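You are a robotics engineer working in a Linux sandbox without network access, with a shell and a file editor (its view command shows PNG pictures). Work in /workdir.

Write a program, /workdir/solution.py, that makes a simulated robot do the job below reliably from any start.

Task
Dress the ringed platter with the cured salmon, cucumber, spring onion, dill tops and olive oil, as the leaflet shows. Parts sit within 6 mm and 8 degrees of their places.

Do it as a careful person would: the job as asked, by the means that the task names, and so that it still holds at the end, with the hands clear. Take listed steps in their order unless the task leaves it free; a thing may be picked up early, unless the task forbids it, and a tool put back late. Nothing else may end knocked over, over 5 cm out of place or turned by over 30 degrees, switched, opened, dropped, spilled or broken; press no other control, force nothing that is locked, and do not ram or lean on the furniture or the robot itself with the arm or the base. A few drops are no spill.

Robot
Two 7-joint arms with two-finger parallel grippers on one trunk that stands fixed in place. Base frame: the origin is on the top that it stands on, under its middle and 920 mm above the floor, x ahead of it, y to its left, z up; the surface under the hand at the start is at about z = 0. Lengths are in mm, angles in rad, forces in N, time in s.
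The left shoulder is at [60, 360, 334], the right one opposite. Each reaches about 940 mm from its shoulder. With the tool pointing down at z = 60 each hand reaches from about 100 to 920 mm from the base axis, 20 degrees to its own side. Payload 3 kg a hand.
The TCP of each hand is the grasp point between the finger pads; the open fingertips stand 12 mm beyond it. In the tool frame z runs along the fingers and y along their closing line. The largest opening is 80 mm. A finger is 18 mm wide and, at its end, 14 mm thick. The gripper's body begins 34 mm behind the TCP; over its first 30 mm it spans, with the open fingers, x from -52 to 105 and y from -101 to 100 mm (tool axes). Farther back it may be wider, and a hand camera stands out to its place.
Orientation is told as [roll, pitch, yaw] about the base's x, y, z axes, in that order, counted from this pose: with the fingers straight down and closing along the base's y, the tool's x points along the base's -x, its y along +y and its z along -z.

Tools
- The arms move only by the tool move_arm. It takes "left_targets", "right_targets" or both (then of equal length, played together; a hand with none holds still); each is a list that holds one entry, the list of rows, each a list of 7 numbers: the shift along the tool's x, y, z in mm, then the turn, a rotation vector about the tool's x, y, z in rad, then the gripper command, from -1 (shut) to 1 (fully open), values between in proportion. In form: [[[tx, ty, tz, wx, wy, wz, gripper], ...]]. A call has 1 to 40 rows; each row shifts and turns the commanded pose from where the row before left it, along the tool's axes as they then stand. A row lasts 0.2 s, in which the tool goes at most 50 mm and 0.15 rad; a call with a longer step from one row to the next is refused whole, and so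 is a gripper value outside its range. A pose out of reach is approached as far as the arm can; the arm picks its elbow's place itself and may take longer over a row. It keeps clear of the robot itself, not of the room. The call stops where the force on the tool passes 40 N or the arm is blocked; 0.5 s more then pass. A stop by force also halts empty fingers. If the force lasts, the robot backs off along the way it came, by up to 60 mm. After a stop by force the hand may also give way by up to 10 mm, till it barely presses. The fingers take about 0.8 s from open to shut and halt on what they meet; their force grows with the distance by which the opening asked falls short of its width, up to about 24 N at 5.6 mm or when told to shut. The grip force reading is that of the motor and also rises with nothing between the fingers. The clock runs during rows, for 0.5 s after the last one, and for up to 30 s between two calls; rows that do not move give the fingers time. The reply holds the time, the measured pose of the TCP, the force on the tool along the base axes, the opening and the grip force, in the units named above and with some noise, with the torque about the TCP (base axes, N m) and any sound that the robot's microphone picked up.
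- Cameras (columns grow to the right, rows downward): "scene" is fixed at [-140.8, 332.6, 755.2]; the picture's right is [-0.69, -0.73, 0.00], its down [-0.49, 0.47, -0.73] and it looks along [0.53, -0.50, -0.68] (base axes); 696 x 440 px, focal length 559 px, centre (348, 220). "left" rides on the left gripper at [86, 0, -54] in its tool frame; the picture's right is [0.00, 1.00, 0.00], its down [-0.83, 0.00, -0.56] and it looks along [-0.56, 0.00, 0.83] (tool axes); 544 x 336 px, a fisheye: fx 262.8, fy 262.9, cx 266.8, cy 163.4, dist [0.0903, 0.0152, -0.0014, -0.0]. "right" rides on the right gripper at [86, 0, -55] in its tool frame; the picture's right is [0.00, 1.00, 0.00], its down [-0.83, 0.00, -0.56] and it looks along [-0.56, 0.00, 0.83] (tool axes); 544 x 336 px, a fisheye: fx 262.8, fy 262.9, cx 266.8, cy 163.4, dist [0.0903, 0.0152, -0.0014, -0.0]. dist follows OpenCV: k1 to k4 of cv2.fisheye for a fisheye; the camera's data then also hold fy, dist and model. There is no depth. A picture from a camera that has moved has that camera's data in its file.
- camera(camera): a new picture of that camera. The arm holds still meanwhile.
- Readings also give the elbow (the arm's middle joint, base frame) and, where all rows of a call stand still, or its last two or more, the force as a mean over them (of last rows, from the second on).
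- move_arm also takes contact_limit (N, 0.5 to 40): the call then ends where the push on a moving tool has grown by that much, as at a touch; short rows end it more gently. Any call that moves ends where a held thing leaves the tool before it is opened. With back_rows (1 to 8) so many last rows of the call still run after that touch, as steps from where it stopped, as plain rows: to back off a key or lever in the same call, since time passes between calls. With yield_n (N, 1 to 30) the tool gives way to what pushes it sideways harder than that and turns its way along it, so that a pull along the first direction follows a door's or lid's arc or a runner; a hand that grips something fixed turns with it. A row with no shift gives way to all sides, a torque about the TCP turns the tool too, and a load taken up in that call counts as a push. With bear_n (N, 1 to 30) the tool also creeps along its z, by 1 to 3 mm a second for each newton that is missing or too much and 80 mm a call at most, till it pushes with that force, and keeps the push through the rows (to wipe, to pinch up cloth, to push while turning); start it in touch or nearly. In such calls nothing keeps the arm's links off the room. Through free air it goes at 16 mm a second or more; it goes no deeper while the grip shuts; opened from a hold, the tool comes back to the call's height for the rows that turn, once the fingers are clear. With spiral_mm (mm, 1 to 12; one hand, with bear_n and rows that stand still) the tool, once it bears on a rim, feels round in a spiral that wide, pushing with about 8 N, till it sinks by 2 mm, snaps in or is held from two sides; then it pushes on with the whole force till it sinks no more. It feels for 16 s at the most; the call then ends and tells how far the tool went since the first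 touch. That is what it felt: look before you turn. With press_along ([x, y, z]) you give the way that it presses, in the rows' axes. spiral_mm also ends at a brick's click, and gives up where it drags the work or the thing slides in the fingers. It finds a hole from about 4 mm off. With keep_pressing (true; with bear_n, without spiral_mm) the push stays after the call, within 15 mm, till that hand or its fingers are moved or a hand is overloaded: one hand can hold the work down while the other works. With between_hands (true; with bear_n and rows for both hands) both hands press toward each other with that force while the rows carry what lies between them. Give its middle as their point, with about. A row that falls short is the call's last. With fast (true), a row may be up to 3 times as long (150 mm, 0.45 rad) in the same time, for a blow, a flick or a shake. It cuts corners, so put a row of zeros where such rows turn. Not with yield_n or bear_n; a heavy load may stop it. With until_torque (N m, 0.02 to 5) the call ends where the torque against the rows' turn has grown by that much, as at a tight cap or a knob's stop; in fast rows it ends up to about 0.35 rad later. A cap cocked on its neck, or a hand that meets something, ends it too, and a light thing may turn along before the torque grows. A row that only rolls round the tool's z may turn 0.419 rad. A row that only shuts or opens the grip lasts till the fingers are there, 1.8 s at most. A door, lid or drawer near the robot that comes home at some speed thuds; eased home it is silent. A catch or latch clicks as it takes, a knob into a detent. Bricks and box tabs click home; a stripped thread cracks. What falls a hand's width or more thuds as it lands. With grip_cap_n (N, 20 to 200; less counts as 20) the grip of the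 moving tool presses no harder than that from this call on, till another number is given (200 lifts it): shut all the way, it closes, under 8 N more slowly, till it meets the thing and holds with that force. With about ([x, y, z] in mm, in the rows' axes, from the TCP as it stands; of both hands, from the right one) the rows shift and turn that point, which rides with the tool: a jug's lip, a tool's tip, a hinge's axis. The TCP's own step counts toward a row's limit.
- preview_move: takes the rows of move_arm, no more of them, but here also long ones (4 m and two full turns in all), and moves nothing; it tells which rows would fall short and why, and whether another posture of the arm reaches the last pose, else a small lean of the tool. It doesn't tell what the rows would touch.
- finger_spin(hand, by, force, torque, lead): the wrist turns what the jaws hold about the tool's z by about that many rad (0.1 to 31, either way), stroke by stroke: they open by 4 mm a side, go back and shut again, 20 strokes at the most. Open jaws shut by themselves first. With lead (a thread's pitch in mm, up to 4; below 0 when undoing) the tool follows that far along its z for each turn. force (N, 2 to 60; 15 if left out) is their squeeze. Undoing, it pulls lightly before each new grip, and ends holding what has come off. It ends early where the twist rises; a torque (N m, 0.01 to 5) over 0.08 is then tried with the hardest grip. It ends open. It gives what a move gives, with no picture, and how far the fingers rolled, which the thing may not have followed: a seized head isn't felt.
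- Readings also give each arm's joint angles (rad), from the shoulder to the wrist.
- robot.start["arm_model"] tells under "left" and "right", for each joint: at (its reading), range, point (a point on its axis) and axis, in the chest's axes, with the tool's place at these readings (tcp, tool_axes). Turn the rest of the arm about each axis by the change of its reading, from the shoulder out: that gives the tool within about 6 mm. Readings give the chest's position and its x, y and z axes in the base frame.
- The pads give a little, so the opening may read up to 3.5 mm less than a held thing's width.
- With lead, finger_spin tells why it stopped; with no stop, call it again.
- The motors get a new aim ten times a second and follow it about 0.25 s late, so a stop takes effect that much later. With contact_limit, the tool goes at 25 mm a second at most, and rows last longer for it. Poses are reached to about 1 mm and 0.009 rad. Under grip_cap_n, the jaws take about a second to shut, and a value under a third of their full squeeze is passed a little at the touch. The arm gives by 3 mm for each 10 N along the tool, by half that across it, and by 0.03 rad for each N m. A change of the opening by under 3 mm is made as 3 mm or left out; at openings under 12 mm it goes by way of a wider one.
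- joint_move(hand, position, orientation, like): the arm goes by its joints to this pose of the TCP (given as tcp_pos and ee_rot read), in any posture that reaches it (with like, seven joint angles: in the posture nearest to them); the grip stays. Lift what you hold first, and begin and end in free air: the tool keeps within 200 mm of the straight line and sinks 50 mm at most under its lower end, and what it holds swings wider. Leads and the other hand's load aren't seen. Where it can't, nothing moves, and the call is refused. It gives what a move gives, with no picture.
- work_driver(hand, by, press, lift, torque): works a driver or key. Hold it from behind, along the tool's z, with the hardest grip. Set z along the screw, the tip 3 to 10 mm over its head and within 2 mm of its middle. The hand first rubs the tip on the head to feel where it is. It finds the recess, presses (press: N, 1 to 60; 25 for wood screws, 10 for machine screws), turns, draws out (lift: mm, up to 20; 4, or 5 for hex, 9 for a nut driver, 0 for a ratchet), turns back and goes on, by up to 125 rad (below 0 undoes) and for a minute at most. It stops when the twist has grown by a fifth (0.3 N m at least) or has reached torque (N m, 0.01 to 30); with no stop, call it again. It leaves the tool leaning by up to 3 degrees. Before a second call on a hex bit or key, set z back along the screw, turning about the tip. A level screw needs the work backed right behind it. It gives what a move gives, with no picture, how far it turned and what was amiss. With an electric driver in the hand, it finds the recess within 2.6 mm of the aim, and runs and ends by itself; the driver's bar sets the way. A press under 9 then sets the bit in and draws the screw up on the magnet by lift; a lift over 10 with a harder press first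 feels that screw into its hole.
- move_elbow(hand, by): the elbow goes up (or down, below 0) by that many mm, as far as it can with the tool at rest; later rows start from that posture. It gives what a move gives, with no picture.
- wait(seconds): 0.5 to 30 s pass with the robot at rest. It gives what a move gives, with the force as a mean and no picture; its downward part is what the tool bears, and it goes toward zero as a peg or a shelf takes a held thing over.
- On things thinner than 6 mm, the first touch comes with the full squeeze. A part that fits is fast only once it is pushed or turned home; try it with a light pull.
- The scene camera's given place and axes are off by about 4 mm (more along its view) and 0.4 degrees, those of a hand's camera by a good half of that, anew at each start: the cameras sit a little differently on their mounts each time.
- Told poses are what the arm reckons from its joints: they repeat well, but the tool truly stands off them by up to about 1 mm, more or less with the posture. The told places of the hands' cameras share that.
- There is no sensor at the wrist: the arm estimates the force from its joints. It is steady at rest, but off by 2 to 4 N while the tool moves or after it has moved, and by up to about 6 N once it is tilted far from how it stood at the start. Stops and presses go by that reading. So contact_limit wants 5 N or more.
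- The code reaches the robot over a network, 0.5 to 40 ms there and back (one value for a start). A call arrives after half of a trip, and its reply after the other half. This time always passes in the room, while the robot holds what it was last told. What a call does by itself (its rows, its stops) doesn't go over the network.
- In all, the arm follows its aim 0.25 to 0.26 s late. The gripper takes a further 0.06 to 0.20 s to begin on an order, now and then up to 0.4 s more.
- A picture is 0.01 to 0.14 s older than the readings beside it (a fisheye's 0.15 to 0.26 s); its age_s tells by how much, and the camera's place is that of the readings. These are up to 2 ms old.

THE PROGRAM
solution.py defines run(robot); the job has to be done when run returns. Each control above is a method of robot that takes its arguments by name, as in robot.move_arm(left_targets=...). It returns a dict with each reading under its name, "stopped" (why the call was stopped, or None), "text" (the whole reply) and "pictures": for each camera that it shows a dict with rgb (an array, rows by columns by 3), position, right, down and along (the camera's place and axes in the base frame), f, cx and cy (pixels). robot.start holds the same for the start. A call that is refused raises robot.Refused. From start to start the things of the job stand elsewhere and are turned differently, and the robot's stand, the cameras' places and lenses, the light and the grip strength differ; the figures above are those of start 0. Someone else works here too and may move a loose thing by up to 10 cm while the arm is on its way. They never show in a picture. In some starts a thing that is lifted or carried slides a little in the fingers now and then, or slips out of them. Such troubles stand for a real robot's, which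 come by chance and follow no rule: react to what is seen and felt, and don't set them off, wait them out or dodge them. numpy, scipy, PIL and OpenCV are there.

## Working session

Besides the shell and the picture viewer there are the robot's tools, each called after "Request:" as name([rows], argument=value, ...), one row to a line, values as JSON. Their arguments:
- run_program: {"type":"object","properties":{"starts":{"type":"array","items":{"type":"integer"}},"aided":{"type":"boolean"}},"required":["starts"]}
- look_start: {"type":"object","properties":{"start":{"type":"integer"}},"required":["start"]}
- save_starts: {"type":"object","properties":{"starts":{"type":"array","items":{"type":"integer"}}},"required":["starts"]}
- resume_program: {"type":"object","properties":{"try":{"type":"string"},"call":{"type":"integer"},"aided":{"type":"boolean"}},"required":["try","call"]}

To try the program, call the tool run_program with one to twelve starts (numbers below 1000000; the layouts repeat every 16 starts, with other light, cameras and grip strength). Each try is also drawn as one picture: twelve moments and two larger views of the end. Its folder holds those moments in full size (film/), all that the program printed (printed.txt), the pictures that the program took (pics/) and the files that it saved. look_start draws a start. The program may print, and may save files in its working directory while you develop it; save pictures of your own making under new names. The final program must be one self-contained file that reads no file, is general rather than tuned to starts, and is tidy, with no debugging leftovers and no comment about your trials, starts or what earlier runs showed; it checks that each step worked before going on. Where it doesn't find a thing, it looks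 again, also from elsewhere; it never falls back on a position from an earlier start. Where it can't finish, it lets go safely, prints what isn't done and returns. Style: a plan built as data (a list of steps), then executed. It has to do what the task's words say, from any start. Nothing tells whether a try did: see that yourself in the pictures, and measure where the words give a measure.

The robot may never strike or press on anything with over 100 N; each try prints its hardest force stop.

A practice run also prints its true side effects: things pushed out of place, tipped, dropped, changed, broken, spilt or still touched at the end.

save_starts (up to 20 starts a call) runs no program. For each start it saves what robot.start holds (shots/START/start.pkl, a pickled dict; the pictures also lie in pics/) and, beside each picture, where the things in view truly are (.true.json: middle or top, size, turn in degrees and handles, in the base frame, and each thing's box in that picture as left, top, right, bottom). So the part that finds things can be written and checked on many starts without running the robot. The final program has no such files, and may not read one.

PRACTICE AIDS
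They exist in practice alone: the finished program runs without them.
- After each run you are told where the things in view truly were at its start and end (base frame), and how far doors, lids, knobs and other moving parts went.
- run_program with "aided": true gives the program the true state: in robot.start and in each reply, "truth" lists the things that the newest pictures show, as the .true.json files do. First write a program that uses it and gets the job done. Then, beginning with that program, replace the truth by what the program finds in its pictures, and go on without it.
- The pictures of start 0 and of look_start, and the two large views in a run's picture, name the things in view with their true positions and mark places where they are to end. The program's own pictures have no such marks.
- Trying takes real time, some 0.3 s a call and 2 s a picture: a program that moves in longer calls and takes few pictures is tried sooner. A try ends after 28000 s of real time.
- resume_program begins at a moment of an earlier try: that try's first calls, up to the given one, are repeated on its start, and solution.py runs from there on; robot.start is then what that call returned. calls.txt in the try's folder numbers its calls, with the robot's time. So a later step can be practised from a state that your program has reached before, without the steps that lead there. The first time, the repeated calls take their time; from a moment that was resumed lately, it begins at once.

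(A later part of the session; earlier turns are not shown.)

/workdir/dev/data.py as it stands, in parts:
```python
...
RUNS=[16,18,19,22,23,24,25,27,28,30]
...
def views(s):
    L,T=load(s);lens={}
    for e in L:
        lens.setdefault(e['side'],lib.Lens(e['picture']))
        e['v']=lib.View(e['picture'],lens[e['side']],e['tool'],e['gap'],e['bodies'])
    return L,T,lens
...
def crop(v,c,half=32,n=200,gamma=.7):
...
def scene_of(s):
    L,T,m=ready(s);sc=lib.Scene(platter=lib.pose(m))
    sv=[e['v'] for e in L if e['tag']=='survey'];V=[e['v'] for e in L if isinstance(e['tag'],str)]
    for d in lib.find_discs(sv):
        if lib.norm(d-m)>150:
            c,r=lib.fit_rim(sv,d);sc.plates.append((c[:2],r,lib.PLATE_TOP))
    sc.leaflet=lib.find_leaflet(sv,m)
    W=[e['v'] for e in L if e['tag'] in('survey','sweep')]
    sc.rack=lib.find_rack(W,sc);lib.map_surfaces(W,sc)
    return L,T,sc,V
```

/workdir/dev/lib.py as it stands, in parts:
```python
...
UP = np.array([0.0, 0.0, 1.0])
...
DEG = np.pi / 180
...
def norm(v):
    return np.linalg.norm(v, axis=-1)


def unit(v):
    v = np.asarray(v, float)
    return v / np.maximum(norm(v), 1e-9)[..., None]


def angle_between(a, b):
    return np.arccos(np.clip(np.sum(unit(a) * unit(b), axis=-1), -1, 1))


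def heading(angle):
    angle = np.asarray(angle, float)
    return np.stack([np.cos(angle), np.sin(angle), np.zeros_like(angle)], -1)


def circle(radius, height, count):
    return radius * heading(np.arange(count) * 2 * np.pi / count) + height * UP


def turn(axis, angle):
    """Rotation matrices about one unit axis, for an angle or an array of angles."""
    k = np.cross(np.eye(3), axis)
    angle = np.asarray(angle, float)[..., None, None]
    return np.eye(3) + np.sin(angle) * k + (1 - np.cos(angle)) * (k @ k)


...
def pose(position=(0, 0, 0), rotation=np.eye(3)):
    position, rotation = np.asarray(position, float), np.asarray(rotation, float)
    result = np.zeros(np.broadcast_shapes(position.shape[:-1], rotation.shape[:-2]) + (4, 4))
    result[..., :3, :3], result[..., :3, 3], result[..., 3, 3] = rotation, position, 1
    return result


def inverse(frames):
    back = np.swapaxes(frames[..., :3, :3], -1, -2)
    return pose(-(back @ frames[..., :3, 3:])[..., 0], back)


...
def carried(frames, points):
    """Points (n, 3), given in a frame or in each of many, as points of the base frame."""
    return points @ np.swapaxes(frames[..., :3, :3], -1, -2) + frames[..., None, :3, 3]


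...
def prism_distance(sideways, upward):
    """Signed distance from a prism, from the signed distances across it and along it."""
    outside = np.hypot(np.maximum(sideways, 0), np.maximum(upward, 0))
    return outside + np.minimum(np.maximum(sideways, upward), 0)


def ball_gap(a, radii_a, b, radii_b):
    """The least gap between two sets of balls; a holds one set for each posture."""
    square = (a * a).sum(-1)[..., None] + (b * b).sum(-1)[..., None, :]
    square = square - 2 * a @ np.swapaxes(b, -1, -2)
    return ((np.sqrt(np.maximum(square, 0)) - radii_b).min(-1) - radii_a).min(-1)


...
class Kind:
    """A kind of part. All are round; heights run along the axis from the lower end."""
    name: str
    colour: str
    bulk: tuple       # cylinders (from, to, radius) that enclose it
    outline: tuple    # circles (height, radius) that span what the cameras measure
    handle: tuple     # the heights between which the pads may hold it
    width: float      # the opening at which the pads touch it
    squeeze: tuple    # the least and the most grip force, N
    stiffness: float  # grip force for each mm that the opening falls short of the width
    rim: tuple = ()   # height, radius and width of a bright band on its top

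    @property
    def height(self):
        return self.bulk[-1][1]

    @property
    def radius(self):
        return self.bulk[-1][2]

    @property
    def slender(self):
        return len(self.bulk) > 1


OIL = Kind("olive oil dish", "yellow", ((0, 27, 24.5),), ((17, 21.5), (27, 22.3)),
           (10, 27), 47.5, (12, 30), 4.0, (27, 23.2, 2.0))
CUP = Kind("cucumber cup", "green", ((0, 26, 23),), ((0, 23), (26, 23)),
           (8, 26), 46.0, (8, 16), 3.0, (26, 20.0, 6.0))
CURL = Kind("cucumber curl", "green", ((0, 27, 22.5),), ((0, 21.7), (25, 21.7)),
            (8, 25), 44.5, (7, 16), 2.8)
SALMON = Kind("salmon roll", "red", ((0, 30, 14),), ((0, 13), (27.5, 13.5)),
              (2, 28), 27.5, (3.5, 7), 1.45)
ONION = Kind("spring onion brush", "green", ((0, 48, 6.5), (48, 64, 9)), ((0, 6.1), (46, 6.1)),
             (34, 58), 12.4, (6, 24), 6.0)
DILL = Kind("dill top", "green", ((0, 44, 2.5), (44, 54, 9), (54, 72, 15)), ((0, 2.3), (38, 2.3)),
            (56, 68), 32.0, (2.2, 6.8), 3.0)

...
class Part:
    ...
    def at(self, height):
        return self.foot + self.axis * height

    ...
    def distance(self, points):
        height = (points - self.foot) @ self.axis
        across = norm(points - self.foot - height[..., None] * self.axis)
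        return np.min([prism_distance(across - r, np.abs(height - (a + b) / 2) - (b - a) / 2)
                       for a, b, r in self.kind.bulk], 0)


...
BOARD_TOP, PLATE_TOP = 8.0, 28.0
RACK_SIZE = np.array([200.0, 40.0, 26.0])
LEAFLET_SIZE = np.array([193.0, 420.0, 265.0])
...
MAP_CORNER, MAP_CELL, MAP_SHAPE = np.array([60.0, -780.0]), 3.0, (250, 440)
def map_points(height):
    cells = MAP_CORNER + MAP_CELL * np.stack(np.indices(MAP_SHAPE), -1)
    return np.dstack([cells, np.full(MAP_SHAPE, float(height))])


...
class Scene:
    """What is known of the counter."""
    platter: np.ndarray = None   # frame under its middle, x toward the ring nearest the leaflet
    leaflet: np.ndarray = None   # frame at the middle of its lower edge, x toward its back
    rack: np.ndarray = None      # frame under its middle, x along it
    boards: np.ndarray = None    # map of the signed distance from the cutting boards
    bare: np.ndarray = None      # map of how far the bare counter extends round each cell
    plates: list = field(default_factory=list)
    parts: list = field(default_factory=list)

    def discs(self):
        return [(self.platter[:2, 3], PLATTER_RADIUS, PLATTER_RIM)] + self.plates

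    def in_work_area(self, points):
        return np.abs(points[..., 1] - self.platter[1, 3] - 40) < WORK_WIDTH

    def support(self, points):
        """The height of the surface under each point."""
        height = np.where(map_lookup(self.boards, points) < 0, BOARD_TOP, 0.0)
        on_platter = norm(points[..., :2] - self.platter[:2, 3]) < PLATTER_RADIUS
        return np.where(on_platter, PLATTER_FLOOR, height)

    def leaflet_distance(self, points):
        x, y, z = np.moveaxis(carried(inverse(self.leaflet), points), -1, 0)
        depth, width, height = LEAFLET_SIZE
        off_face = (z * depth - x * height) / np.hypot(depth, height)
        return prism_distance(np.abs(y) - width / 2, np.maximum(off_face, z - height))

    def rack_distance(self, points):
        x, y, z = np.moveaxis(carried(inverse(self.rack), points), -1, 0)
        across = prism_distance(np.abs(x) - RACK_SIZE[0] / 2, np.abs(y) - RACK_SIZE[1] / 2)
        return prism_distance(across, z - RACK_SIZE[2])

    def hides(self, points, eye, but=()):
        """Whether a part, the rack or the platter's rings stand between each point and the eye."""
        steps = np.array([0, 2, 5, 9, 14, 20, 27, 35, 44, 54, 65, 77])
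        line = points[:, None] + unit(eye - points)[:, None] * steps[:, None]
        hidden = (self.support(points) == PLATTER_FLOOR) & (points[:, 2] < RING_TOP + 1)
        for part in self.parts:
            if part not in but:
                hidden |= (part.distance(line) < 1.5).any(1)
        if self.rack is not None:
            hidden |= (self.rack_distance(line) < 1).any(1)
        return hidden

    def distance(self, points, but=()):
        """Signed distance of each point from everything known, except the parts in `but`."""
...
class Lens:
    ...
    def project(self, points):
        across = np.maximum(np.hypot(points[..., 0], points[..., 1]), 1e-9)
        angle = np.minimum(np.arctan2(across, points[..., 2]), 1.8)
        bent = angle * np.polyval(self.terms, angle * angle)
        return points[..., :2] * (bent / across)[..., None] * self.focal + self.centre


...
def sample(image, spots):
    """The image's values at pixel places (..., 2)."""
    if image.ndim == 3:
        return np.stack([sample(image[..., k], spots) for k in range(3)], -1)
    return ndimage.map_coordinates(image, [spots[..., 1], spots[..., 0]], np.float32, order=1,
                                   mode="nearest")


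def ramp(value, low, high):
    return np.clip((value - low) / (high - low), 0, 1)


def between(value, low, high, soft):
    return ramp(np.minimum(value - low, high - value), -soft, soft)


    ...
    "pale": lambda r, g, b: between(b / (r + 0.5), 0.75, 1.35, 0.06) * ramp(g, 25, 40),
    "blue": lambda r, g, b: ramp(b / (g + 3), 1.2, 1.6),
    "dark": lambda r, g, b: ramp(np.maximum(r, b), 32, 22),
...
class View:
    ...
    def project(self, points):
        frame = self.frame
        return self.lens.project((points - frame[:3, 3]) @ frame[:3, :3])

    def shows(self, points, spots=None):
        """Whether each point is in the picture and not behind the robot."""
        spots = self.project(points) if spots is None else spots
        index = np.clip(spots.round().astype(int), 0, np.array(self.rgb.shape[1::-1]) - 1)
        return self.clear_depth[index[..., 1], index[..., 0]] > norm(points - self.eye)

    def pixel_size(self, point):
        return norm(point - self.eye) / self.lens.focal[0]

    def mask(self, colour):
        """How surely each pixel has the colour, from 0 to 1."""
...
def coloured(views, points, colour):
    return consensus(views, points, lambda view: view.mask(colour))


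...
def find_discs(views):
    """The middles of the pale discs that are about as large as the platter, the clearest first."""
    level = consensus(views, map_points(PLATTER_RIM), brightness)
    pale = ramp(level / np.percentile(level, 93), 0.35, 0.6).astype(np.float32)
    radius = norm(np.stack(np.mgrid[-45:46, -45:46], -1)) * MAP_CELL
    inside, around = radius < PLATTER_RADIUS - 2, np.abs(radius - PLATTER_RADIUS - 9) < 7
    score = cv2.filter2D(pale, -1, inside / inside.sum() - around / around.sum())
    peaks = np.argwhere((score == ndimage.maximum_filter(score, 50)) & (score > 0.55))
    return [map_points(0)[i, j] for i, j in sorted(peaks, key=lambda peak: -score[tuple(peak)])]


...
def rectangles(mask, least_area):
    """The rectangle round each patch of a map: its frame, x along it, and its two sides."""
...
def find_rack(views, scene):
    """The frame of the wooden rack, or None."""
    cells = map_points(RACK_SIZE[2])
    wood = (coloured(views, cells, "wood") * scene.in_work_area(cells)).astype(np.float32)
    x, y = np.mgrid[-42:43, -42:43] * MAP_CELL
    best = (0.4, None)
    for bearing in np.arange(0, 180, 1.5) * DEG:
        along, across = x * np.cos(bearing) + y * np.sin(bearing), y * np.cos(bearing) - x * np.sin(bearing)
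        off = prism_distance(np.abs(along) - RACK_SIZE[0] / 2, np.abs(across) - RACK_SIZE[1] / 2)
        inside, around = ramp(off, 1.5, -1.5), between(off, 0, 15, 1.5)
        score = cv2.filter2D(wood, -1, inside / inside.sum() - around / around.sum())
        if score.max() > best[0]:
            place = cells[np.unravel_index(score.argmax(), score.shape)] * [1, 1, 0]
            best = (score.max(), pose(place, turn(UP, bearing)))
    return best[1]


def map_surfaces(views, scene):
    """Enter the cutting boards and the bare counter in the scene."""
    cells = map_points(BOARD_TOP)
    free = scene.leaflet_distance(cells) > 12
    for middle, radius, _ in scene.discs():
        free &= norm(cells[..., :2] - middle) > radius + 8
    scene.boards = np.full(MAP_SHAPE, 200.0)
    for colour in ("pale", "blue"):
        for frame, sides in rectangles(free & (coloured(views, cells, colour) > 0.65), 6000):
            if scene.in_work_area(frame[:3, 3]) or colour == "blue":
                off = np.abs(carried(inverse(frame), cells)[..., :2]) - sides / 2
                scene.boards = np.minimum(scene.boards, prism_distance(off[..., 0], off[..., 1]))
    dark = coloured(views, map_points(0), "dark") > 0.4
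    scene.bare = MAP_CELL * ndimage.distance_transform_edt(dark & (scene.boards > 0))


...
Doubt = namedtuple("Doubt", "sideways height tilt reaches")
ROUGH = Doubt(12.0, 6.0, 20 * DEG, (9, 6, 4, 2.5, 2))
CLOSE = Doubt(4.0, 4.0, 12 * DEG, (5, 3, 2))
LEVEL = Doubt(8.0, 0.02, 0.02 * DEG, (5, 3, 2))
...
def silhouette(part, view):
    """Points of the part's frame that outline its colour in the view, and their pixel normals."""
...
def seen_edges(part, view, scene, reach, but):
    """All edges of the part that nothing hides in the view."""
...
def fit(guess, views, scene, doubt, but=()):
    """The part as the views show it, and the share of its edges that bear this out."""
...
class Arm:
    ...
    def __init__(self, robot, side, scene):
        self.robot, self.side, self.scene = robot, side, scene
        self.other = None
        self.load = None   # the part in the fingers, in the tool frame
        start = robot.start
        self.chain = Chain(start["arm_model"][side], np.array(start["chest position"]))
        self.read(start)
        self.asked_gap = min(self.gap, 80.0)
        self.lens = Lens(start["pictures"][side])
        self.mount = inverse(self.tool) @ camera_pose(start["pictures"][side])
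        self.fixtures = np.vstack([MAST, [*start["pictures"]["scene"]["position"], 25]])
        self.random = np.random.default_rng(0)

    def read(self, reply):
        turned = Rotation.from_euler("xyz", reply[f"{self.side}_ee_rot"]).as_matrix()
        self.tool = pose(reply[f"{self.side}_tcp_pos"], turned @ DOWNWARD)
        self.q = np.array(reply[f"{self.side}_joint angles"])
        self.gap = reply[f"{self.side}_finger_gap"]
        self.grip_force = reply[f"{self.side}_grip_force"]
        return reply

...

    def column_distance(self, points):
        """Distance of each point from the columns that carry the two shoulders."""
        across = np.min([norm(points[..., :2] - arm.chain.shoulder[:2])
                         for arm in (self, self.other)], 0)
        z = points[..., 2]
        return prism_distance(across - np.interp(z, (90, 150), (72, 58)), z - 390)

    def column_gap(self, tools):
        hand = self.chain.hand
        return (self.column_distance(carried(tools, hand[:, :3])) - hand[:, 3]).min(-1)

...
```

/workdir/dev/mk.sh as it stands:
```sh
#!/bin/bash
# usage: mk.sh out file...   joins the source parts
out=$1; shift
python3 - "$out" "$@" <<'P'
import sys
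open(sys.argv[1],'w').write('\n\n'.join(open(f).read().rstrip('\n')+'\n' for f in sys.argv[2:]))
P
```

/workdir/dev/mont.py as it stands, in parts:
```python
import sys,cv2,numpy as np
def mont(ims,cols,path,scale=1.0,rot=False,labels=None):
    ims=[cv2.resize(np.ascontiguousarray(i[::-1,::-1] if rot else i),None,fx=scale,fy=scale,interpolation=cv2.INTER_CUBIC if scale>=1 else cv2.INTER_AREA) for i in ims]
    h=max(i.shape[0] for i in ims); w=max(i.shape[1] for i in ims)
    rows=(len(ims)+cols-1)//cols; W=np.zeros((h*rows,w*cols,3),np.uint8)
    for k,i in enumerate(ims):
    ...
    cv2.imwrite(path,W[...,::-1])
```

```bash
cd /workdir/dev && python3 - <<'E'
s=open('src/50_counter.py').read()
s=s.replace('''    wood = (coloured(views, cells, "wood") * scene.in_work_area(cells)).astype(np.float32)
    x, y = np.mgrid[-42:43, -42:43] * MAP_CELL
''','''    wood = coloured(views, cells, "wood").astype(np.float32)
    window = np.stack(np.mgrid[-42:43, -42:43], -1) * MAP_CELL
''')
s=s.replace('''        along, across = x * np.cos(bearing) + y * np.sin(bearing), y * np.cos(bearing) - x * np.sin(bearing)
        off = prism_distance(np.abs(along) - RACK_SIZE[0] / 2, np.abs(across) - RACK_SIZE[1] / 2)
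''','''        off = rectangle_distance(window @ turn(UP, bearing)[:2, :2], RACK_SIZE)
''')
s=s.replace('''around / around.sum())
        if score.max''','''around / around.sum())
        score *= scene.in_work_area(cells)
        if score.max''')
s=s.replace("best = (0.4, None)","best = (0.55, None)")
i=s.index('def map_surfaces')
s=s[:i]+'''def map_surfaces(views, scene):
    """Enter the cutting boards and the bare counter in the scene."""
    cells = map_points(BOARD_TOP)
    free = (scene.leaflet_distance(cells) > 12) & (scene.column_distance(cells) > 45)
    for middle, radius, _ in scene.discs():
        free &= norm(cells[..., :2] - middle) > radius + 8
    scene.boards = np.full(MAP_SHAPE, 200.0)
    dark = coloured(views, cells, "dark")
    for colour in ("white", "blue"):
        for frame, sides in rectangles(free & (coloured(views, cells, colour) > dark + 0.2), 9000):
            off = rectangle_distance(carried(inverse(frame), cells), sides)
            if dark[off < -5].mean() < 0.08 and dark[np.abs(off - 10) < 5].mean() > 0.35:
                scene.boards = np.minimum(scene.boards, off)
    scene.bare = MAP_CELL * ndimage.distance_transform_edt((dark > 0.3) & (scene.boards > 0))
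'''
open('src/50_counter.py','w').write(s)
s=open('src/10_geom.py').read()
s=s.replace('''def ball_gap''','''def rectangle_distance(points, sides):
    return prism_distance(np.abs(points[..., 0]) - sides[0] / 2,
                          np.abs(points[..., 1]) - sides[1] / 2)


def ball_gap''')
open('src/10_geom.py','w').write(s)
s=open('src/40_view.py').read()
s=s.replace('''    "blue": lambda''','''    "white": lambda r, g, b: between(b / (r + 0.5), 0.8, 1.3, 0.06) * ramp(g, 40, 55),
    "blue": lambda''')
s=s.replace('''    def pixel_size''','''    def unexplained(self, parts):
        """An image that is 0 where one of the parts shows, and 1 elsewhere."""
        image = np.ones(self.rgb.shape[:2], np.uint8)
        for part in parts:
            for low, high, radius in part.kind.bulk:
                points = np.vstack([circle(radius + 3, h, 16) for h in (low - 2, high + 3)])
                spots = self.project(carried(part.frame, points))
                if angle_between(part.middle - self.eye, self.told[:3, 2]) < 1.3:
                    cv2.fillConvexPoly(image, cv2.convexHull(spots.round().astype(np.int32)), 0)
        return image

    def pixel_size''')
open('src/40_view.py','w').write(s)
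s=open('src/30_scene.py').read()
s=s.replace("[200.0, 40.0, 26.0]","[200.0, 44.0, 22.0]")
s=s.replace('''        x, y, z = np.moveaxis(carried(inverse(self.rack), points), -1, 0)
        across = prism_distance(np.abs(x) - RACK_SIZE[0] / 2, np.abs(y) - RACK_SIZE[1] / 2)
        return prism_distance(across, z - RACK_SIZE[2])
''','''        across = rectangle_distance(carried(inverse(self.rack), points), RACK_SIZE)
        return prism_distance(across, points[..., 2] - RACK_SIZE[2])

    def column_distance(self, points):
        """Distance of each point from the columns that carry the robot's shoulders."""
        across = np.min([norm(points[..., :2] - column) for column in self.columns], 0)
        z = points[..., 2]
        return prism_distance(across - np.interp(z, (90, 150), (72, 58)), z - 390)
''')
s=s.replace('''    plates: list''','''    columns: list = field(default_factory=list)
    plates: list''')
open('src/30_scene.py','w').write(s)
s=open('src/60_arm.py').read()
a=s.index('    def column_distance');b=s.index('    def column_gap')
s=s[:a]+s[b:]
s=s.replace("self.column_distance","self.scene.column_distance").replace('''        self.read(start)
''','''        scene.columns.append(self.chain.shoulder[:2])
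        self.read(start)
''')
open('src/60_arm.py','w').write(s)
s=open('data.py').read()
s=s.replace("lib.Scene(platter=lib.pose(m))","lib.Scene(platter=lib.pose(m),columns=[np.array([60,360.]),np.array([60,-360.])])")
open('data.py','w').write(s)
E
cat > src/54_detect.py <<'E'
# ---------------------------------------------------------------- finding parts

VOXEL = 4.0
FAIR_AGREEMENT = 0.45


def carve(views, points, colour, known):
    """How surely each point lies in something of the colour that is none of the known parts."""
    flat = points.reshape(-1, 3)
    hits, misses, open_ = np.zeros(len(flat)), np.zeros(len(flat)), np.arange(len(flat))
    for view in views:
        spots = view.project(flat[open_])
        shown = view.shows(flat[open_], spots)
        weight = sample(view.unexplained(known), spots[shown])
        value = sample(cv2.dilate(view.mask(colour), np.ones((2, 2))), spots[shown] + 0.5)
        hits[open_[shown]] += weight * value
        misses[open_[shown]] += weight * (1 - value)
        open_ = open_[misses[open_] < 3.5 + 2 * hits[open_]]
    return (hits / (hits + misses + 0.01) * ramp(hits, 1.0, 1.5)).reshape(points.shape[:-1])


def best_views(views, point, count=5):
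    """The views that show the surroundings of the point best."""
    around = point + circle(22, 0, 8)
    shares = [view.shows(around).mean() for view in views]
    order = sorted((view.pixel_size(point) / share ** 2, k)
                   for k, (view, share) in enumerate(zip(views, shares)) if share > 0.3)
    return [views[k] for _, k in order[:count]]


def face_colours(part, views, height, radii):
    """Colours on rings across the part at that height, from the view that faces them best."""
    outward = part.axis * np.sign(height - part.kind.height / 2)
    points = carried(part.frame, circle(np.array(radii)[:, None, None], height, 36))
    facing = [np.cos(angle_between(view.eye - part.middle, outward)) * view.shows(points).mean()
              for view in views]
    view = views[np.argmax(facing)]
    return sample(view.rgb, view.project(points)) * 100 / view.lens.white


def is_cup(part, views):
    """A cup's cut face is pale, a curl's top is all skin."""
    colours = face_colours(part, views, CUP.height, (19, 21))
    return np.median(colours[..., 2] / (colours[..., 1] + 5)) > 0.28


def turned_round(part):
    return Part(part.kind, part.at(part.kind.outline[-1][0]), -part.axis)


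def flat_end_down(part, views):
    """A lying salmon roll, with its foot at the end that is smooth."""
    roughness = [np.log(face_colours(part, views, height, (7, 9, 11))[..., 0] + 6).std()
                 for height, _ in part.kind.outline]
    return part if roughness[0] < roughness[1] else turned_round(part)


def settled(part, views, scene, but=()):
    """A part that seems to stand level, measured again as standing exactly so."""
    ground = scene.support(part.foot[None])[0]
    if part.kind.slender or part.tilt > 8 * DEG or abs(part.foot[2] - ground) > 3.5:
        return part
    return fit(Part(part.kind, np.r_[part.middle[:2], ground], UP), views, scene, LEVEL, but)[0]


def round_part_at(middle, kind, views, scene):
    """The best account of a round part at about that place, and how well it agrees."""
    def attempt(axis):
        return fit(Part(kind, middle - axis * kind.height / 2, axis), views, scene, ROUGH)

    part, agreement = attempt(UP)
    if kind is SALMON or kind is CURL and agreement < 0.6:
        lying = max(map(attempt, circle(1.0, 0, 8)[:4]), key=lambda found: found[1])
        if lying[1] > agreement + 0.04:
            part, agreement = lying
    if part.tilt > 130 * DEG:
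        part = turned_round(part)
    if kind is CURL and is_cup(part, views):
        part = fit(replace(part, kind=CUP), views, scene, CLOSE)[0]
    return settled(part, views, scene), agreement


def find_round_parts(views, scene, points, kind):
    """Enter in the scene the parts of the kind's colour and size that it lacks."""
    filled = carve(views, points, kind.colour, scene.parts) * scene.may_hold_part(points)
    sides = np.array([1.25 * kind.radius, 1.25 * kind.radius, 4 if kind is OIL else 16]) / VOXEL
    if kind is OIL:
        sides[:2] = 4
    solid = ndimage.uniform_filter(filled, sides.round()) > 0.68
    score = ndimage.gaussian_filter(filled, kind.radius / VOXEL / 2, mode="constant") * solid
    while score.max() > 0:
        middle = points[np.unravel_index(score.argmax(), score.shape)]
        score *= norm((points - middle) * [1, 1, 0.4]) > 1.3 * kind.radius
        part, agreement = round_part_at(middle - 3 * UP, kind, best_views(views, middle), scene)
        part.agreement = agreement
        if agreement > FAIR_AGREEMENT and scene.has_room_for(part):
            scene.parts.append(part)


def longest_streak(filled, points):
    """The two ends of the best filled straight line of voxels, or None."""
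    seeds = np.argwhere(filled > 0.6)
    if not len(seeds):
        return None
    seeds = seeds[::1 + len(seeds) // 1500]
    rise = (np.arange(300) + 0.5) / 300
    ways = heading(2.4 * np.arange(300)) * np.sqrt(1 - rise ** 2)[:, None] + rise[:, None] * UP
    soft = 0.7 * filled + 0.3 * ndimage.gaussian_filter(filled, 1.0)

    def along(seed, way, steps):
        index = seed[..., None, :] + way[..., None, :] * steps[:, None]
        return ndimage.map_coordinates(soft, np.moveaxis(index, -1, 0), order=1)

    score = along(seeds[:, None], ways, np.linspace(-6.5, 6.5, 10)).mean(-1)
    k, j = np.unravel_index(score.argmax(), score.shape)
    if score[k, j] < 0.33:
        return None
    steps = np.arange(0, 14, 0.5)
    ends = [sign * steps[np.cumsum(along(seeds[k], sign * ways[j], steps) - 0.3).argmax()]
            for sign in (-1, 1)]
    return [points[tuple(seeds[k])] + VOXEL * end * ways[j] for end in ends]


def find_slender_parts(views, scene, points):
    """Enter in the scene the onion brushes and dill tops that it lacks."""
    filled = carve(views, points, "green", scene.parts) * scene.may_hold_part(points)
    while (ends := longest_streak(filled, points)) is not None:
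        middle, axis = np.mean(ends, 0), unit(ends[1] - ends[0] + 1e-3 * UP)
        near = best_views(views, middle)
        guesses = [Part(kind, head - way * (kind.height + 1), way) for kind in (ONION, DILL)
                   for head, way in zip(ends, (-axis, axis))]
        part, agreement = max((fit(guess, near, scene, ROUGH) for guess in guesses),
                              key=lambda found: found[1])
        streak = Part(ONION, middle - axis * ONION.height / 2, axis)
        filled *= streak.distance(points) > 1
        part.agreement = agreement
        if agreement > FAIR_AGREEMENT and scene.has_room_for(part):
            scene.parts.append(part)
            left = filled > 0.1
            filled[left] = carve(views, points[left], "green", scene.parts)


def find_parts(views, scene, low, high):
    """Enter in the scene all parts between two corners of the counter that it lacks."""
    points = np.stack(np.mgrid[low[0]:high[0]:VOXEL, low[1]:high[1]:VOXEL, 2:96:VOXEL], -1)
    for kind in (CURL, SALMON, OIL):
        find_round_parts(views, scene, points, kind)
    find_slender_parts(views, scene, points)
E
python3 - <<'E'
s=open('/workdir/dev/src/30_scene.py').read()
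s=s.replace('''    def hides(self''','''    def may_hold_part(self, points):
        return self.in_work_area(points) & (self.leaflet_distance(points) > 8)

    def has_room_for(self, part):
        """Whether the part can be where it seems to be: in no other, and above the counter."""
        upper = part.at(0.75 * part.kind.height)[None]
        return (min(part.foot[2], upper[0, 2]) > -5
                and all(other.distance(upper)[0] > 0 for other in self.parts))

    def hides(self''')
open('/workdir/dev/src/30_scene.py','w').write(s)
E
./mk.sh lib.py src/*.py
cat >> data.py <<'E'
def compare(parts,T,only=None):
    out=[];T=[t for t in T if 'platter' not in t['name']];used=set()
    for p in parts:
        d=[np.linalg.norm(p.middle-t['centre']) for t in T];k=int(np.argmin(d));t=T[k]
        if d[k]>25: out.append(f"  EXTRA {p.kind.name} {p.middle.round()} t{np.degrees(p.tilt):.0f} a{getattr(p,'agreement',0):.2f}");continue
        used.add(k);bad=p.kind.name[-4:]!=t['name'][-4:]
        if bad or d[k]>2 or abs(np.degrees(p.tilt)-t['tilt'])>4 or getattr(p,'agreement',1)<.65:
            out.append(f"  {'WRONG ' if bad else ''}{p.kind.name} {t['centre']} err {(p.middle-t['centre']).round(1)} tilt {np.degrees(p.tilt):.0f}/{t['tilt']} a{getattr(p,'agreement',0):.2f}")
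    out+=[f"  MISSED {t['name']} {t['centre']} t{t['tilt']}" for k,t in enumerate(T) if k not in used and (only is None or only(t))]
    return out
E
cat > t8.py <<'E'
from data import *
from lib import *
import time,sys
np.set_printoptions(precision=1,suppress=True,linewidth=160)
def one(s):
    L,T,sc,V=scene_of(s);t=time.time();y=sc.platter[1,3]
    find_parts(V,sc,(90,y-370),(760,y+440))
    return f'{s} {len(sc.parts)} {time.time()-t:.0f}s rack {sc.rack[:2,3]} boards {ndimage.label(sc.boards<0)[1]}\n'+'\n'.join(compare(sc.parts,T))
from multiprocessing import Pool
for r in Pool(2).imap(one,RUNS): print(r)
E
OMP_NUM_THREADS=1 python3 t8.py
```

```text
16 18 23s rack [495.  -9.] boards 4
  cucumber cup [322.0, -66.0, 17.0] err [1.  0.1 0.7] tilt 13/12 a0.65
  salmon roll [469.0, -391.0, 15.0] err [ 1.2 -3.7 10.9] tilt 6/0 a0.78
  EXTRA olive oil dish [ 185. -453.   21.] t0 a0.72
  dill top [574.0, 72.0, 6.0] err [-0.4  1.3  3.6] tilt 80/78 a0.90
  dill top [501.0, -139.0, 6.0] err [0.1 1.6 4.1] tilt 78/78 a0.86
  dill top [493.0, -328.0, 6.0] err [0.5 1.  4.7] tilt 78/78 a0.93
  EXTRA spring onion brush [495. -91.  64.] t3 a0.63
  spring onion brush [495.0, 38.0, 37.0] err [ 0.5 -0.2 11.7] tilt 1/0 a0.72
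  spring onion brush [495.0, -26.0, 37.0] err [ 0.7  0.  11.8] tilt 1/0 a0.67
  EXTRA dill top [ 573. -105.   48.] t17 a0.54
  MISSED spring onion brush [495.0, -90.0, 37.0] t0
18 19 22s rack [477. 159.] boards 2
  cucumber cup [380.0, 193.0, 13.0] err [-0.6  0.9  0. ] tilt 0/0 a0.62
  WRONG cucumber cup [273.0, 81.0, 22.0] err [-0.6  2.2 -1.4] tilt 5/0 a0.72
  WRONG cucumber cup [273.0, 145.0, 22.0] err [-0.1 -0.3 -3.9] tilt 11/0 a0.70
  salmon roll [175.0, -121.0, 15.0] err [5.6 2.4 9.2] tilt 24/0 a0.87
  dill top [504.0, -18.0, 6.0] err [-1.2  0.7  3.8] tilt 79/78 a0.96
  dill top [504.0, -151.0, 6.0] err [1.1 0.4 3.9] tilt 78/78 a0.92
  dill top [621.0, 189.0, 6.0] err [-2.5  0.1  5.3] tilt 76/78 a0.76
  spring onion brush [481.0, 79.0, 37.0] err [ 0.3  2.  13.7] tilt 5/0 a0.65
  spring onion brush [479.0, 143.0, 37.0] err [-2.2  0.1  2. ] tilt 171/0 a0.55
  spring onion brush [477.0, 207.0, 37.0] err [-0.   1.3  8.2] tilt 0/0 a0.64
  EXTRA spring onion brush [587.  26.  61.] t38 a0.47
  EXTRA spring onion brush [ 572. -180.   68.] t53 a0.48
  EXTRA spring onion brush [ 582. -205.   78.] t27 a0.54
19 19 21s rack [495.  90.] boards 2
  cucumber cup [424.0, 61.0, 13.0] err [-0.7 -0.   0. ] tilt 0/0 a0.54
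  WRONG cucumber cup [313.0, 158.0, 19.0] err [-0.6  0.9  0.4] tilt 10/18 a0.74
  cucumber curl [175.0, -90.0, 14.0] err [-1.9 -0.9 -0.5] tilt 0/0 a0.89
  cucumber curl [432.0, 153.0, 14.0] err [ 1.8 -2.1  6.6] tilt 11/0 a0.89
  EXTRA olive oil dish [ 358. -317.   21.] t0 a0.69
  dill top [588.0, 167.0, 6.0] err [-1.4  0.2  4.2] tilt 80/78 a0.91
  dill top [356.0, 30.0, 6.0] err [-1.5 -1.6  4.8] tilt 77/78 a0.90
  dill top [359.0, 98.0, 6.0] err [-0.7 -1.5  4.6] tilt 79/78 a0.90
  spring onion brush [495.0, 10.0, 37.0] err [ 0.2  0.3 23.7] tilt 4/0 a0.68
  spring onion brush [495.0, 74.0, 37.0] err [-0.7  0.3 15.8] tilt 5/0 a0.60
  spring onion brush [495.0, 138.0, 37.0] err [-0.8 -0.1 15.8] tilt 1/0 a0.70
  EXTRA spring onion brush [580.   3.  58.] t43 a0.46
  EXTRA spring onion brush [572. -39.  55.] t17 a0.46
22 17 21s rack [510. -96.] boards 4
  WRONG cucumber cup [273.0, -169.0, 22.0] err [ 0.8 -0.6 -1.2] tilt 9/0 a0.78
  salmon roll [304.0, -565.0, 23.0] err [-1.5 -1.4 -0. ] tilt 0/0 a0.78
  EXTRA olive oil dish [ 467. -497.   13.] t0 a0.75
  dill top [433.0, -51.0, 6.0] err [0.7 1.8 2.9] tilt 80/78 a0.92
  dill top [425.0, -144.0, 6.0] err [ 0.1 -1.6  5.2] tilt 77/78 a0.79
  dill top [527.0, -269.0, 6.0] err [-1.9  1.4  4.6] tilt 78/78 a0.83
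  spring onion brush [511.0, -176.0, 37.0] err [ 0.2  0.8 13.9] tilt 0/0 a0.81
  spring onion brush [509.0, -48.0, 37.0] err [-0.2  0.6 14. ] tilt 1/0 a0.79
  spring onion brush [510.0, -112.0, 37.0] err [ 1.1  0.2 14.4] tilt 0/0 a0.74
  EXTRA spring onion brush [ 574. -199.   57.] t47 a0.46
23 18 22s rack [504.  93.] boards 3
  EXTRA olive oil dish [ 414. -359.   18.] t20 a0.68
  dill top [434.0, 158.0, 6.0] err [1.  0.3 3.8] tilt 78/78 a0.93
  EXTRA spring onion brush [507. 139.  63.] t2 a0.63
  EXTRA spring onion brush [503.  75.  64.] t2 a0.57
  spring onion brush [499.0, 12.0, 37.0] err [ 0.6  0.7 13.9] tilt 1/0 a0.65
  dill top [598.0, 103.0, 6.0] err [-2.1 -0.7  5. ] tilt 80/78 a0.83
  dill top [506.0, 168.0, 41.0] err [3.9 1.2 6.2] tilt 5/3 a0.47
  EXTRA spring onion brush [566. -91.  55.] t11 a0.48
  EXTRA dill top [566. -45.  52.] t15 a0.46
  MISSED spring onion brush [506.0, 139.0, 37.0] t0
  MISSED spring onion brush [503.0, 76.0, 37.0] t0
24 17 21s rack [498.  63.] boards 3
  cucumber cup [425.0, -1.0, 13.0] err [ 0.7 -0.4  0. ] tilt 0/0 a0.63
  salmon roll [191.0, -461.0, 19.0] err [2.4 0.4 0.8] tilt 16/21 a0.85
  EXTRA olive oil dish [ 314. -445.   21.] t0 a0.61
  dill top [501.0, -185.0, 6.0] err [ 0.8 -0.2  4.2] tilt 77/78 a0.95
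  dill top [391.0, 90.0, 6.0] err [-0.4  0.2  4.2] tilt 79/78 a0.87
  dill top [512.0, -97.0, 6.0] err [1.5 0.2 3.5] tilt 79/78 a0.86
  spring onion brush [503.0, -16.0, 37.0] err [-0.5 -0.9 11.8] tilt 3/0 a0.62
  spring onion brush [498.0, 112.0, 37.0] err [ 0.4 -1.4 14. ] tilt 1/0 a0.66
  spring onion brush [500.0, 48.0, 37.0] err [ 0.  -1.  11.9] tilt 3/0 a0.57
  EXTRA dill top [597. -73.  49.] t157 a0.47
25 18 21s rack [495.  -9.] boards 3
  salmon roll [277.0, -538.0, 14.0] err [-1.8  1.3 -3.3] tilt 78/90 a0.78
  dill top [598.0, 102.0, 6.0] err [-1.1 -0.   3.9] tilt 80/78 a0.87
  dill top [596.0, 14.0, 6.0] err [-1.9 -1.   3.2] tilt 79/78 a0.87
  dill top [466.0, 70.0, 22.0] err [-15.    6.3  -8. ] tilt 113/111 a0.52
  spring onion brush [495.0, -90.0, 37.0] err [ 0.2 -0.4 11.9] tilt 2/0 a0.69
  spring onion brush [495.0, 38.0, 37.0] err [-0.3 -1.5 13.9] tilt 2/0 a0.72
  spring onion brush [495.0, -26.0, 37.0] err [-0.6 -1.4 14. ] tilt 1/0 a0.63
  EXTRA dill top [ 594. -118.   47.] t158 a0.47
  EXTRA dill top [ 578. -125.   26.] t51 a0.57
  EXTRA spring onion brush [ 587. -154.   80.] t36 a0.48
  MISSED olive oil dish [194.0, -524.0, 18.0] t12
27 18 19s rack [495.  -9.] boards 3
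  WRONG cucumber cup [273.0, -69.0, 22.0] err [ 1.3 -0.5 -0.4] tilt 12/0 a0.79
  salmon roll [350.0, -542.0, 14.0] err [-1.3  0.8 -2.3] tilt 83/90 a0.74
  EXTRA olive oil dish [ 511. -228.   13.] t0 a0.73
  dill top [573.0, 15.0, 6.0] err [0.7 0.8 4.2] tilt 80/78 a0.70
  dill top [423.0, 42.0, 6.0] err [2.7 0.5 5.1] tilt 78/78 a0.91
  dill top [440.0, -62.0, 6.0] err [0.8 1.8 3.7] tilt 79/78 a0.90
  spring onion brush [495.0, 38.0, 37.0] err [ 0.8 -0.  11.6] tilt 0/0 a0.70
  spring onion brush [495.0, -90.0, 37.0] err [ 1.7 -0.1 15.8] tilt 1/0 a0.71
  spring onion brush [495.0, -26.0, 37.0] err [1.7 0.6 9.9] tilt 2/0 a0.63
  EXTRA spring onion brush [ 592. -117.   65.] t21 a0.46
  EXTRA dill top [ 574. -122.   58.] t10 a0.54
  MISSED cucumber ribbon curl [252.0, -47.0, 22.0] t0
28 17 21s rack [459. 126.] boards 2
  cucumber cup [287.0, 150.0, 21.0] err [0.2 0.2 0.3] tilt 1/0 a0.62
  EXTRA olive oil dish [ 347. -289.   21.] t0 a0.65
  dill top [384.0, 148.0, 6.0] err [ 0.4 -0.2  3.8] tilt 78/78 a0.88
  dill top [516.0, 168.0, 6.0] err [1.3 2.2 3.9] tilt 81/78 a0.71
  dill top [516.0, -126.0, 6.0] err [-0.9 -0.2  3. ] tilt 79/78 a0.97
  spring onion brush [455.0, 47.0, 37.0] err [ 0.7  1.1 12. ] tilt 5/0 a0.58
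  WRONG dill top [458.0, 111.0, 37.0] err [-0.3 -1.2  6.2] tilt 9/0 a0.64
  spring onion brush [462.0, 175.0, 37.0] err [-1.2  1.2 10.1] tilt 4/0 a0.58
  EXTRA dill top [574. -18.  54.] t16 a0.49
30 16 20s rack [495.  39.] boards 3
  WRONG cucumber cup [273.0, 109.0, 22.0] err [-1.8  1.5 -0.9] tilt 4/0 a0.70
  dill top [454.0, 135.0, 6.0] err [-1.4 -0.1  3.9] tilt 79/78 a0.95
  dill top [537.0, 42.0, 6.0] err [1.6 0.1 2.5] tilt 78/78 a0.64
  spring onion brush [495.0, -40.0, 37.0] err [ 1.3  0.5 15.7] tilt 1/0 a0.76
  spring onion brush [495.0, 88.0, 37.0] err [-0.2 -0.4 14. ] tilt 0/0 a0.72
  spring onion brush [495.0, 24.0, 37.0] err [-0.2 -0.1 12. ] tilt 1/0 a0.58
  dill top [680.0, 84.0, 6.0] err [2.  0.6 5.4] tilt 72/78 a0.73
```

```bash
cd /workdir/dev && python3 - <<'E'
s=open('src/30_scene.py').read()
s=s.replace('''bright band on its top
''','''bright band on its top
    crown: tuple = ()  # circles that span its leaves
''')
s=s.replace("(34, 58), 12.4, (6, 24), 6.0)","(34, 58), 12.4, (6, 24), 6.0, crown=((46, 6.1), (62, 8)))")
s=s.replace("(2.2, 6.8), 3.0)","(2.2, 6.8), 3.0, crown=((38, 2), (60, 12), (70, 8)))")
s=s.replace('''    def rack_distance''','''    def leaflet_outline(self):
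        corners = LEAFLET_SIZE * np.array([(0, -0.5, 0), (0, 0.5, 0), (1, 0.5, 1), (1, -0.5, 1)])
        sides = np.linspace(corners, np.roll(corners, -1, 0), 20, axis=1)
        return carried(self.leaflet, sides.reshape(-1, 3))

    def rack_distance''')
s=s.replace("RACK_SIZE = np.array([200.0, 44.0, 22.0])","RACK_SIZE, RACK_FLOOR = np.array([200.0, 44.0, 22.0]), 5.0")
open('src/30_scene.py','w').write(s)
s=open('src/40_view.py').read()
s=s.replace('''    def unexplained(self, parts):
        """An image that is 0 where one of the parts shows, and 1 elsewhere."""
        image = np.ones(self.rgb.shape[:2], np.uint8)
        for part in parts:
''','''    def unexplained(self, scene, but=()):
        """An image that is 0 where the leaflet or a known part shows, and 1 elsewhere."""
        image = np.ones(self.rgb.shape[:2], np.uint8)
        cv2.fillPoly(image, [self.project(scene.leaflet_outline()).astype(np.int32)], 0)
        for part in set(scene.parts) - set(but):
''')
open('src/40_view.py','w').write(s)
s=open('src/52_fit.py').read()
s+='''

def overlaps(parts, views, scene, but=()):
    """How well each of some accounts of one part covers the patch of its colour, from 0 to 1."""
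    shared, joint = np.zeros(len(parts)), np.full(len(parts), 1e-6)
    for view in views:
        drawn = np.zeros((len(parts), *view.rgb.shape[:2]), np.uint8)
        for image, part in zip(drawn, parts):
            crown = [circle(radius, height, 12) for height, radius in part.kind.crown]
            for points in [silhouette(part, view)[0], np.reshape(crown, (-1, 3))]:
                if len(points):
                    spots = (8 * view.project(carried(part.frame, points))).astype(np.int32)
                    cv2.fillConvexPoly(image, cv2.convexHull(spots), 1, shift=3)
        size = view.pixel_size(parts[0].middle)
        window = cv2.dilate(drawn.max(0), np.ones((3, 3)), iterations=1 + int(9 / size))
        window = (window * view.unexplained(scene, but) > 0) & (view.clear_depth > 1000)
        seen, drawn = view.mask(parts[0].kind.colour)[window], drawn[:, window]
        shared += size * np.minimum(drawn, seen).sum(1)
        joint += size * np.maximum(drawn, seen).sum(1)
    return shared / joint
'''
open('src/52_fit.py','w').write(s)
s=open('src/54_detect.py').read()
s=s.replace("colour, known)","colour, scene)").replace("unexplained(known)","unexplained(scene)").replace("kind.colour, scene.parts)","kind.colour, scene)").replace('"green", scene.parts)','"green", scene)')
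a=s.index('def best_views');b=s.index('def face_colours')
s=s[:a]+'''def best_views(views, point, count=5):
    """Views that show the surroundings of the point from near by and from different sides."""
    around = point + circle(22, 0, 8)
    worth = np.array([view.shows(around).mean() ** 2 / view.pixel_size(point) for view in views])
    lines = np.array([view.eye - point for view in views])
    chosen = []
    while len(chosen) < count and worth.max() > 0.01:
        chosen.append(views[worth.argmax()])
        worth *= ramp(angle_between(lines, lines[worth.argmax()]), 0, 30 * DEG)
    return chosen


'''+s[b:]
a=s.index('def is_cup');b=s.index('def turned_round')
s=s[:a]+'''def is_cup(part, views):
    """A cup's cut face is pale all round, a curl's top is skin."""
    r, g, b = np.moveaxis(face_colours(part, views, CUP.height, (18, 19.5, 21)), -1, 0)
    return ((b > 0.3 * g + 2) & (r < 0.93 * g)).any(0).mean() > 0.7


'''+s[b:]
a=s.index('def settled');b=s.index('def find_round_parts')
s=s[:a]+'''def settled(part, views, scene, but=()):
    """A part that seems to stand level or in the rack, taken as standing exactly so."""
    if part.kind.slender:
        if part.tilt < 25 * DEG and scene.rack is not None:
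            foot = part.at((RACK_FLOOR - part.foot[2]) / part.axis[2])
            if scene.rack_distance(foot[None])[0] < 0:
                return fit(replace(part, foot=foot), views, scene, SOCKETED, but)[0]
        return part
    ground = scene.support(part.foot[None])[0]
    level = np.ptp(scene.support(part.foot + circle(0.3 * part.kind.radius, 0, 8))) == 0
    if part.tilt > (10 if level else 6) * DEG or abs(part.foot[2] - ground) > 3.5:
        return part
    if scene.support(part.foot + circle(part.kind.radius - 2, 0, 16)).max() > ground:
        return part
    return fit(Part(part.kind, np.r_[part.middle[:2], ground], UP), views, scene, LEVEL, but)[0]


def round_part_at(middle, kind, views, scene):
    """The best account of a round part at about that place, and how well it agrees."""
    def attempt(kind, axis):
        return fit(Part(kind, middle - axis * kind.height / 2, axis), views, scene, ROUGH)

    lowest = scene.support(middle[None])[0] + kind.height / 2
    if middle[2] < lowest + 18:
        middle = np.r_[middle[:2], lowest]
    part, agreement = attempt(CUP if kind is CURL else kind, UP)
    if kind is CURL and not is_cup(part, views):
        part, agreement = attempt(CURL, UP)
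    if kind is SALMON or part.kind is CURL and agreement < 0.55:
        lying = max((attempt(kind, axis) for axis in circle(1.0, 0, 8)[:4]), key=lambda f: f[1])
        if lying[1] > agreement + 0.04:
            part, agreement = lying
    if part.tilt > 130 * DEG:
        part = turned_round(part)
    return part, agreement


'''+s[b:]
s=s.replace('''        part, agreement = max((fit(guess, near, scene, ROUGH) for guess in guesses),
                              key=lambda found: found[1])
''','''        guesses = [fit(guess, near, scene, ROUGH)[0] for guess in guesses]
        guesses = [replace(guess, foot=guess.at(shift)) for guess in guesses
                   for shift in range(-32, 25, 4)]
        cover = overlaps(guesses, near, scene)
        part, agreement = fit(guesses[cover.argmax()], near, scene, CLOSE)
        part.cover = cover.reshape(4,-1).max(1)
''')
s=s.replace('''    for kind in (CURL, SALMON, OIL):
        find_round_parts(views, scene, points, kind)
    find_slender_parts(views, scene, points)
''','''    known = len(scene.parts)
    for kind in (CURL, SALMON, OIL):
        find_round_parts(views, scene, points, kind)
    find_slender_parts(views, scene, points)
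    for part in scene.parts[known:]:
        measure(part, views, scene)


def measure(part, views, scene):
    """Bring a part of the scene up to date, and tell whether the views bear it out."""
    views = best_views(views, part.middle)
    found, agreement = fit(part, views, scene, CLOSE, [part])
    part.agreement = agreement
    if agreement < FAIR_AGREEMENT:
        return False
    found = settled(found, views, scene, [part])
    part.foot, part.axis = found.foot, found.axis
    return True
''')
open('src/54_detect.py','w').write(s)
s=open('src/52_fit.py').read()
s=s.replace("ROUGH = Doubt(12.0, 6.0,","ROUGH = Doubt(12.0, 4.0,").replace('Edges = ','SOCKETED = Doubt(4.0, 0.02, 4 * DEG, (4, 2))\nEdges = ')
open('src/52_fit.py','w').write(s)
s=open('data.py').read()
s=s.replace("if bad or d[k]>2 or","if bad or d[k]>(6 if p.kind is lib.DILL else 2) or").replace("<.65","<.6").replace('''/{t['tilt']} a{getattr(p,'agreement',0):.2f}''','''/{t['tilt']} a{getattr(p,'agreement',0):.2f} {np.round(100*getattr(p,'cover',0))}''').replace("if d[k]>25:","if d[k]>25 and p.kind is lib.OIL: continue\n        if d[k]>25:")
open('data.py','w').write(s)
E
./mk.sh lib.py src/*.py; OMP_NUM_THREADS=1 python3 t8.py
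```

```text
16 16 21s rack [495.  -9.] boards 4

18 15 22s rack [477. 159.] boards 2
  cucumber curl [273.0, 145.0, 22.0] err [-0.7 -0.3 -0.6] tilt 5/0 a0.68 0
  salmon roll [413.0, -228.0, 14.0] err [0.9 1.7 1.3] tilt 82/90 a0.70 0
  spring onion brush [481.0, 79.0, 37.0] err [ 0.6  2.9 -0.1] tilt 4/0 a0.66 [52. 55. 37. 43.]
  spring onion brush [479.0, 143.0, 37.0] err [ 0.5  2.8 -0.2] tilt 5/0 a0.53 [56. 61. 39. 47.]
19 16 22s rack [495.  90.] boards 2
  cucumber curl [313.0, 158.0, 19.0] err [-0.  -0.   2.5] tilt 16/18 a0.76 0
  spring onion brush [495.0, 74.0, 37.0] err [-2.7  0.2 -0.2] tilt 6/0 a0.55 [54. 55. 45. 50.]
22 16 31s rack [510. -96.] boards 4
  WRONG cucumber curl [193.0, -296.0, 13.0] err [ 0.9 -0.4  4.7] tilt 7/0 a0.91 0
  salmon roll [304.0, -565.0, 23.0] err [-1.5 -1.4 -0. ] tilt 0/0 a0.78 0
  MISSED cucumber ribbon curl [273.0, -169.0, 22.0] t0
23 14 26s rack [504.  93.] boards 3
  spring onion brush [506.0, 139.0, 37.0] err [-0.3  0.5 -0.2] tilt 7/0 a0.59 [38. 39. 31. 33.]
  spring onion brush [503.0, 76.0, 37.0] err [ 0.1 -0.4 -0. ] tilt 4/0 a0.56 [52. 56. 40. 42.]
  MISSED dill top [506.0, 168.0, 41.0] t3
  MISSED spring onion brush [499.0, 12.0, 37.0] t0
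24 16 21s rack [498.  63.] boards 3
  cucumber curl [304.0, 36.0, 22.0] err [ 0.8 -0.7 -0.6] tilt 6/0 a0.73 0
  salmon roll [191.0, -461.0, 19.0] err [2.4 0.4 0.8] tilt 16/21 a0.85 0
  spring onion brush [503.0, -16.0, 37.0] err [-1.   0.3 -0.1] tilt 5/0 a0.61 [58. 58. 48. 51.]
  spring onion brush [498.0, 112.0, 37.0] err [-1.3 -0.6 -0. ] tilt 1/0 a0.56 [53. 55. 37. 44.]
  spring onion brush [500.0, 48.0, 37.0] err [-0.5 -0.3 -0. ] tilt 2/0 a0.59 [56. 59. 44. 51.]
25 15 20s rack [495.  -9.] boards 3
  salmon roll [277.0, -538.0, 14.0] err [-1.8  1.2 -3.1] tilt 78/90 a0.75 0
  MISSED olive oil dish [194.0, -524.0, 18.0] t12
27 16 19s rack [495.  -9.] boards 3
  salmon roll [350.0, -542.0, 14.0] err [-1.   0.8 -2.7] tilt 84/90 a0.79 0
  MISSED cucumber ribbon curl [252.0, -47.0, 22.0] t0
28 17 20s rack [459. 126.] boards 2
  cucumber cup [287.0, 150.0, 21.0] err [ 0.1 -0.4  1. ] tilt 5/0 a0.82 0
  WRONG cucumber curl [287.0, 150.0, 21.0] err [1.  0.2 3.5] tilt 1/0 a0.72 0
  spring onion brush [455.0, 47.0, 37.0] err [-0.9  1.4 -0. ] tilt 2/0 a0.58 [57. 58. 41. 44.]
  spring onion brush [458.0, 111.0, 37.0] err [ 1.5  0.2 -0.2] tilt 7/0 a0.51 [43. 47. 33. 42.]
  spring onion brush [462.0, 175.0, 37.0] err [-3.1  1.4 -0.4] tilt 10/0 a0.54 [40. 40. 32. 33.]
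30 16 20s rack [495.  39.] boards 3
  dill top [680.0, 84.0, 6.0] err [2.1 0.7 5.5] tilt 72/78 a0.65 [43. 45. 20. 61.]
  spring onion brush [495.0, 24.0, 37.0] err [-0.3  0.  -0. ] tilt 2/0 a0.55 [53. 56. 42. 49.]
```

```bash
cd /workdir/dev && cat >> data.py <<'E'
KIND={'cucumber cup':lib.CUP,'cucumber ribbon curl':lib.CURL,'salmon roll':lib.SALMON,'spring onion brush':lib.ONION,'dill top':lib.DILL,'olive oil dish':lib.OIL}
def overlay(v,p,sc,half=None,n=200,mask=False,but=()):
    half=half or (42 if p.kind.slender else 34)
    if mask:
        keep=v.rgb;v.rgb=(v.mask(p.kind.colour)[...,None]*v.lens.white).astype(np.uint8)
    im,to=crop(v,p.middle,half,n)
    if mask: v.rgb=keep;return im
    e=lib.seen_edges(p,v,sc,3,[p,*but])
    for q,w in zip(to(lib.carried(p.frame,e.points)),e.weights): cv2.circle(im,tuple((q*8).round().astype(int).tolist()),5,(255,0,255) if w>.5 else (0,160,255),-1,cv2.LINE_AA,3)
    for h,r in p.kind.crown:
        for q in to(lib.carried(p.frame,lib.circle(r,h,16))): cv2.circle(im,tuple((q*8).round().astype(int).tolist()),4,(255,255,0),-1,cv2.LINE_AA,3)
    return im
E
cat > t9.py <<'E'
from data import *
from lib import *
from mont import mont
ims=[]
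for s in (22,28,23):
    L,T,sc,V=scene_of(s);n={}
    for e in L:
        t=e['tag']
        if isinstance(t,dict):
            k=KIND[t['name']];n[k]=n.get(k,0)+1
            if n[k] not in {ONION:(1,4,5),CUP:(1,2),CURL:(1,4),DILL:(1,4,5),SALMON:(),OIL:()}[k]: continue
            a=heading((t['yaw']-69)*DEG)*.978+UP*.208 if t['tilt']==78 else UP
            p=Part(k,np.array(t['centre'])-a*k.height/2,a)
            if k is DILL: p=fit(p,[x['v'] for x in L if x['tag'] is t],sc,ROUGH)[0]
            ims+=[overlay(e['v'],p,sc),overlay(e['v'],p,sc,mask=True)]
mont(ims,10,'../v/a.png',.95)
E
python3 t9.py
```

```text
(no output)
```

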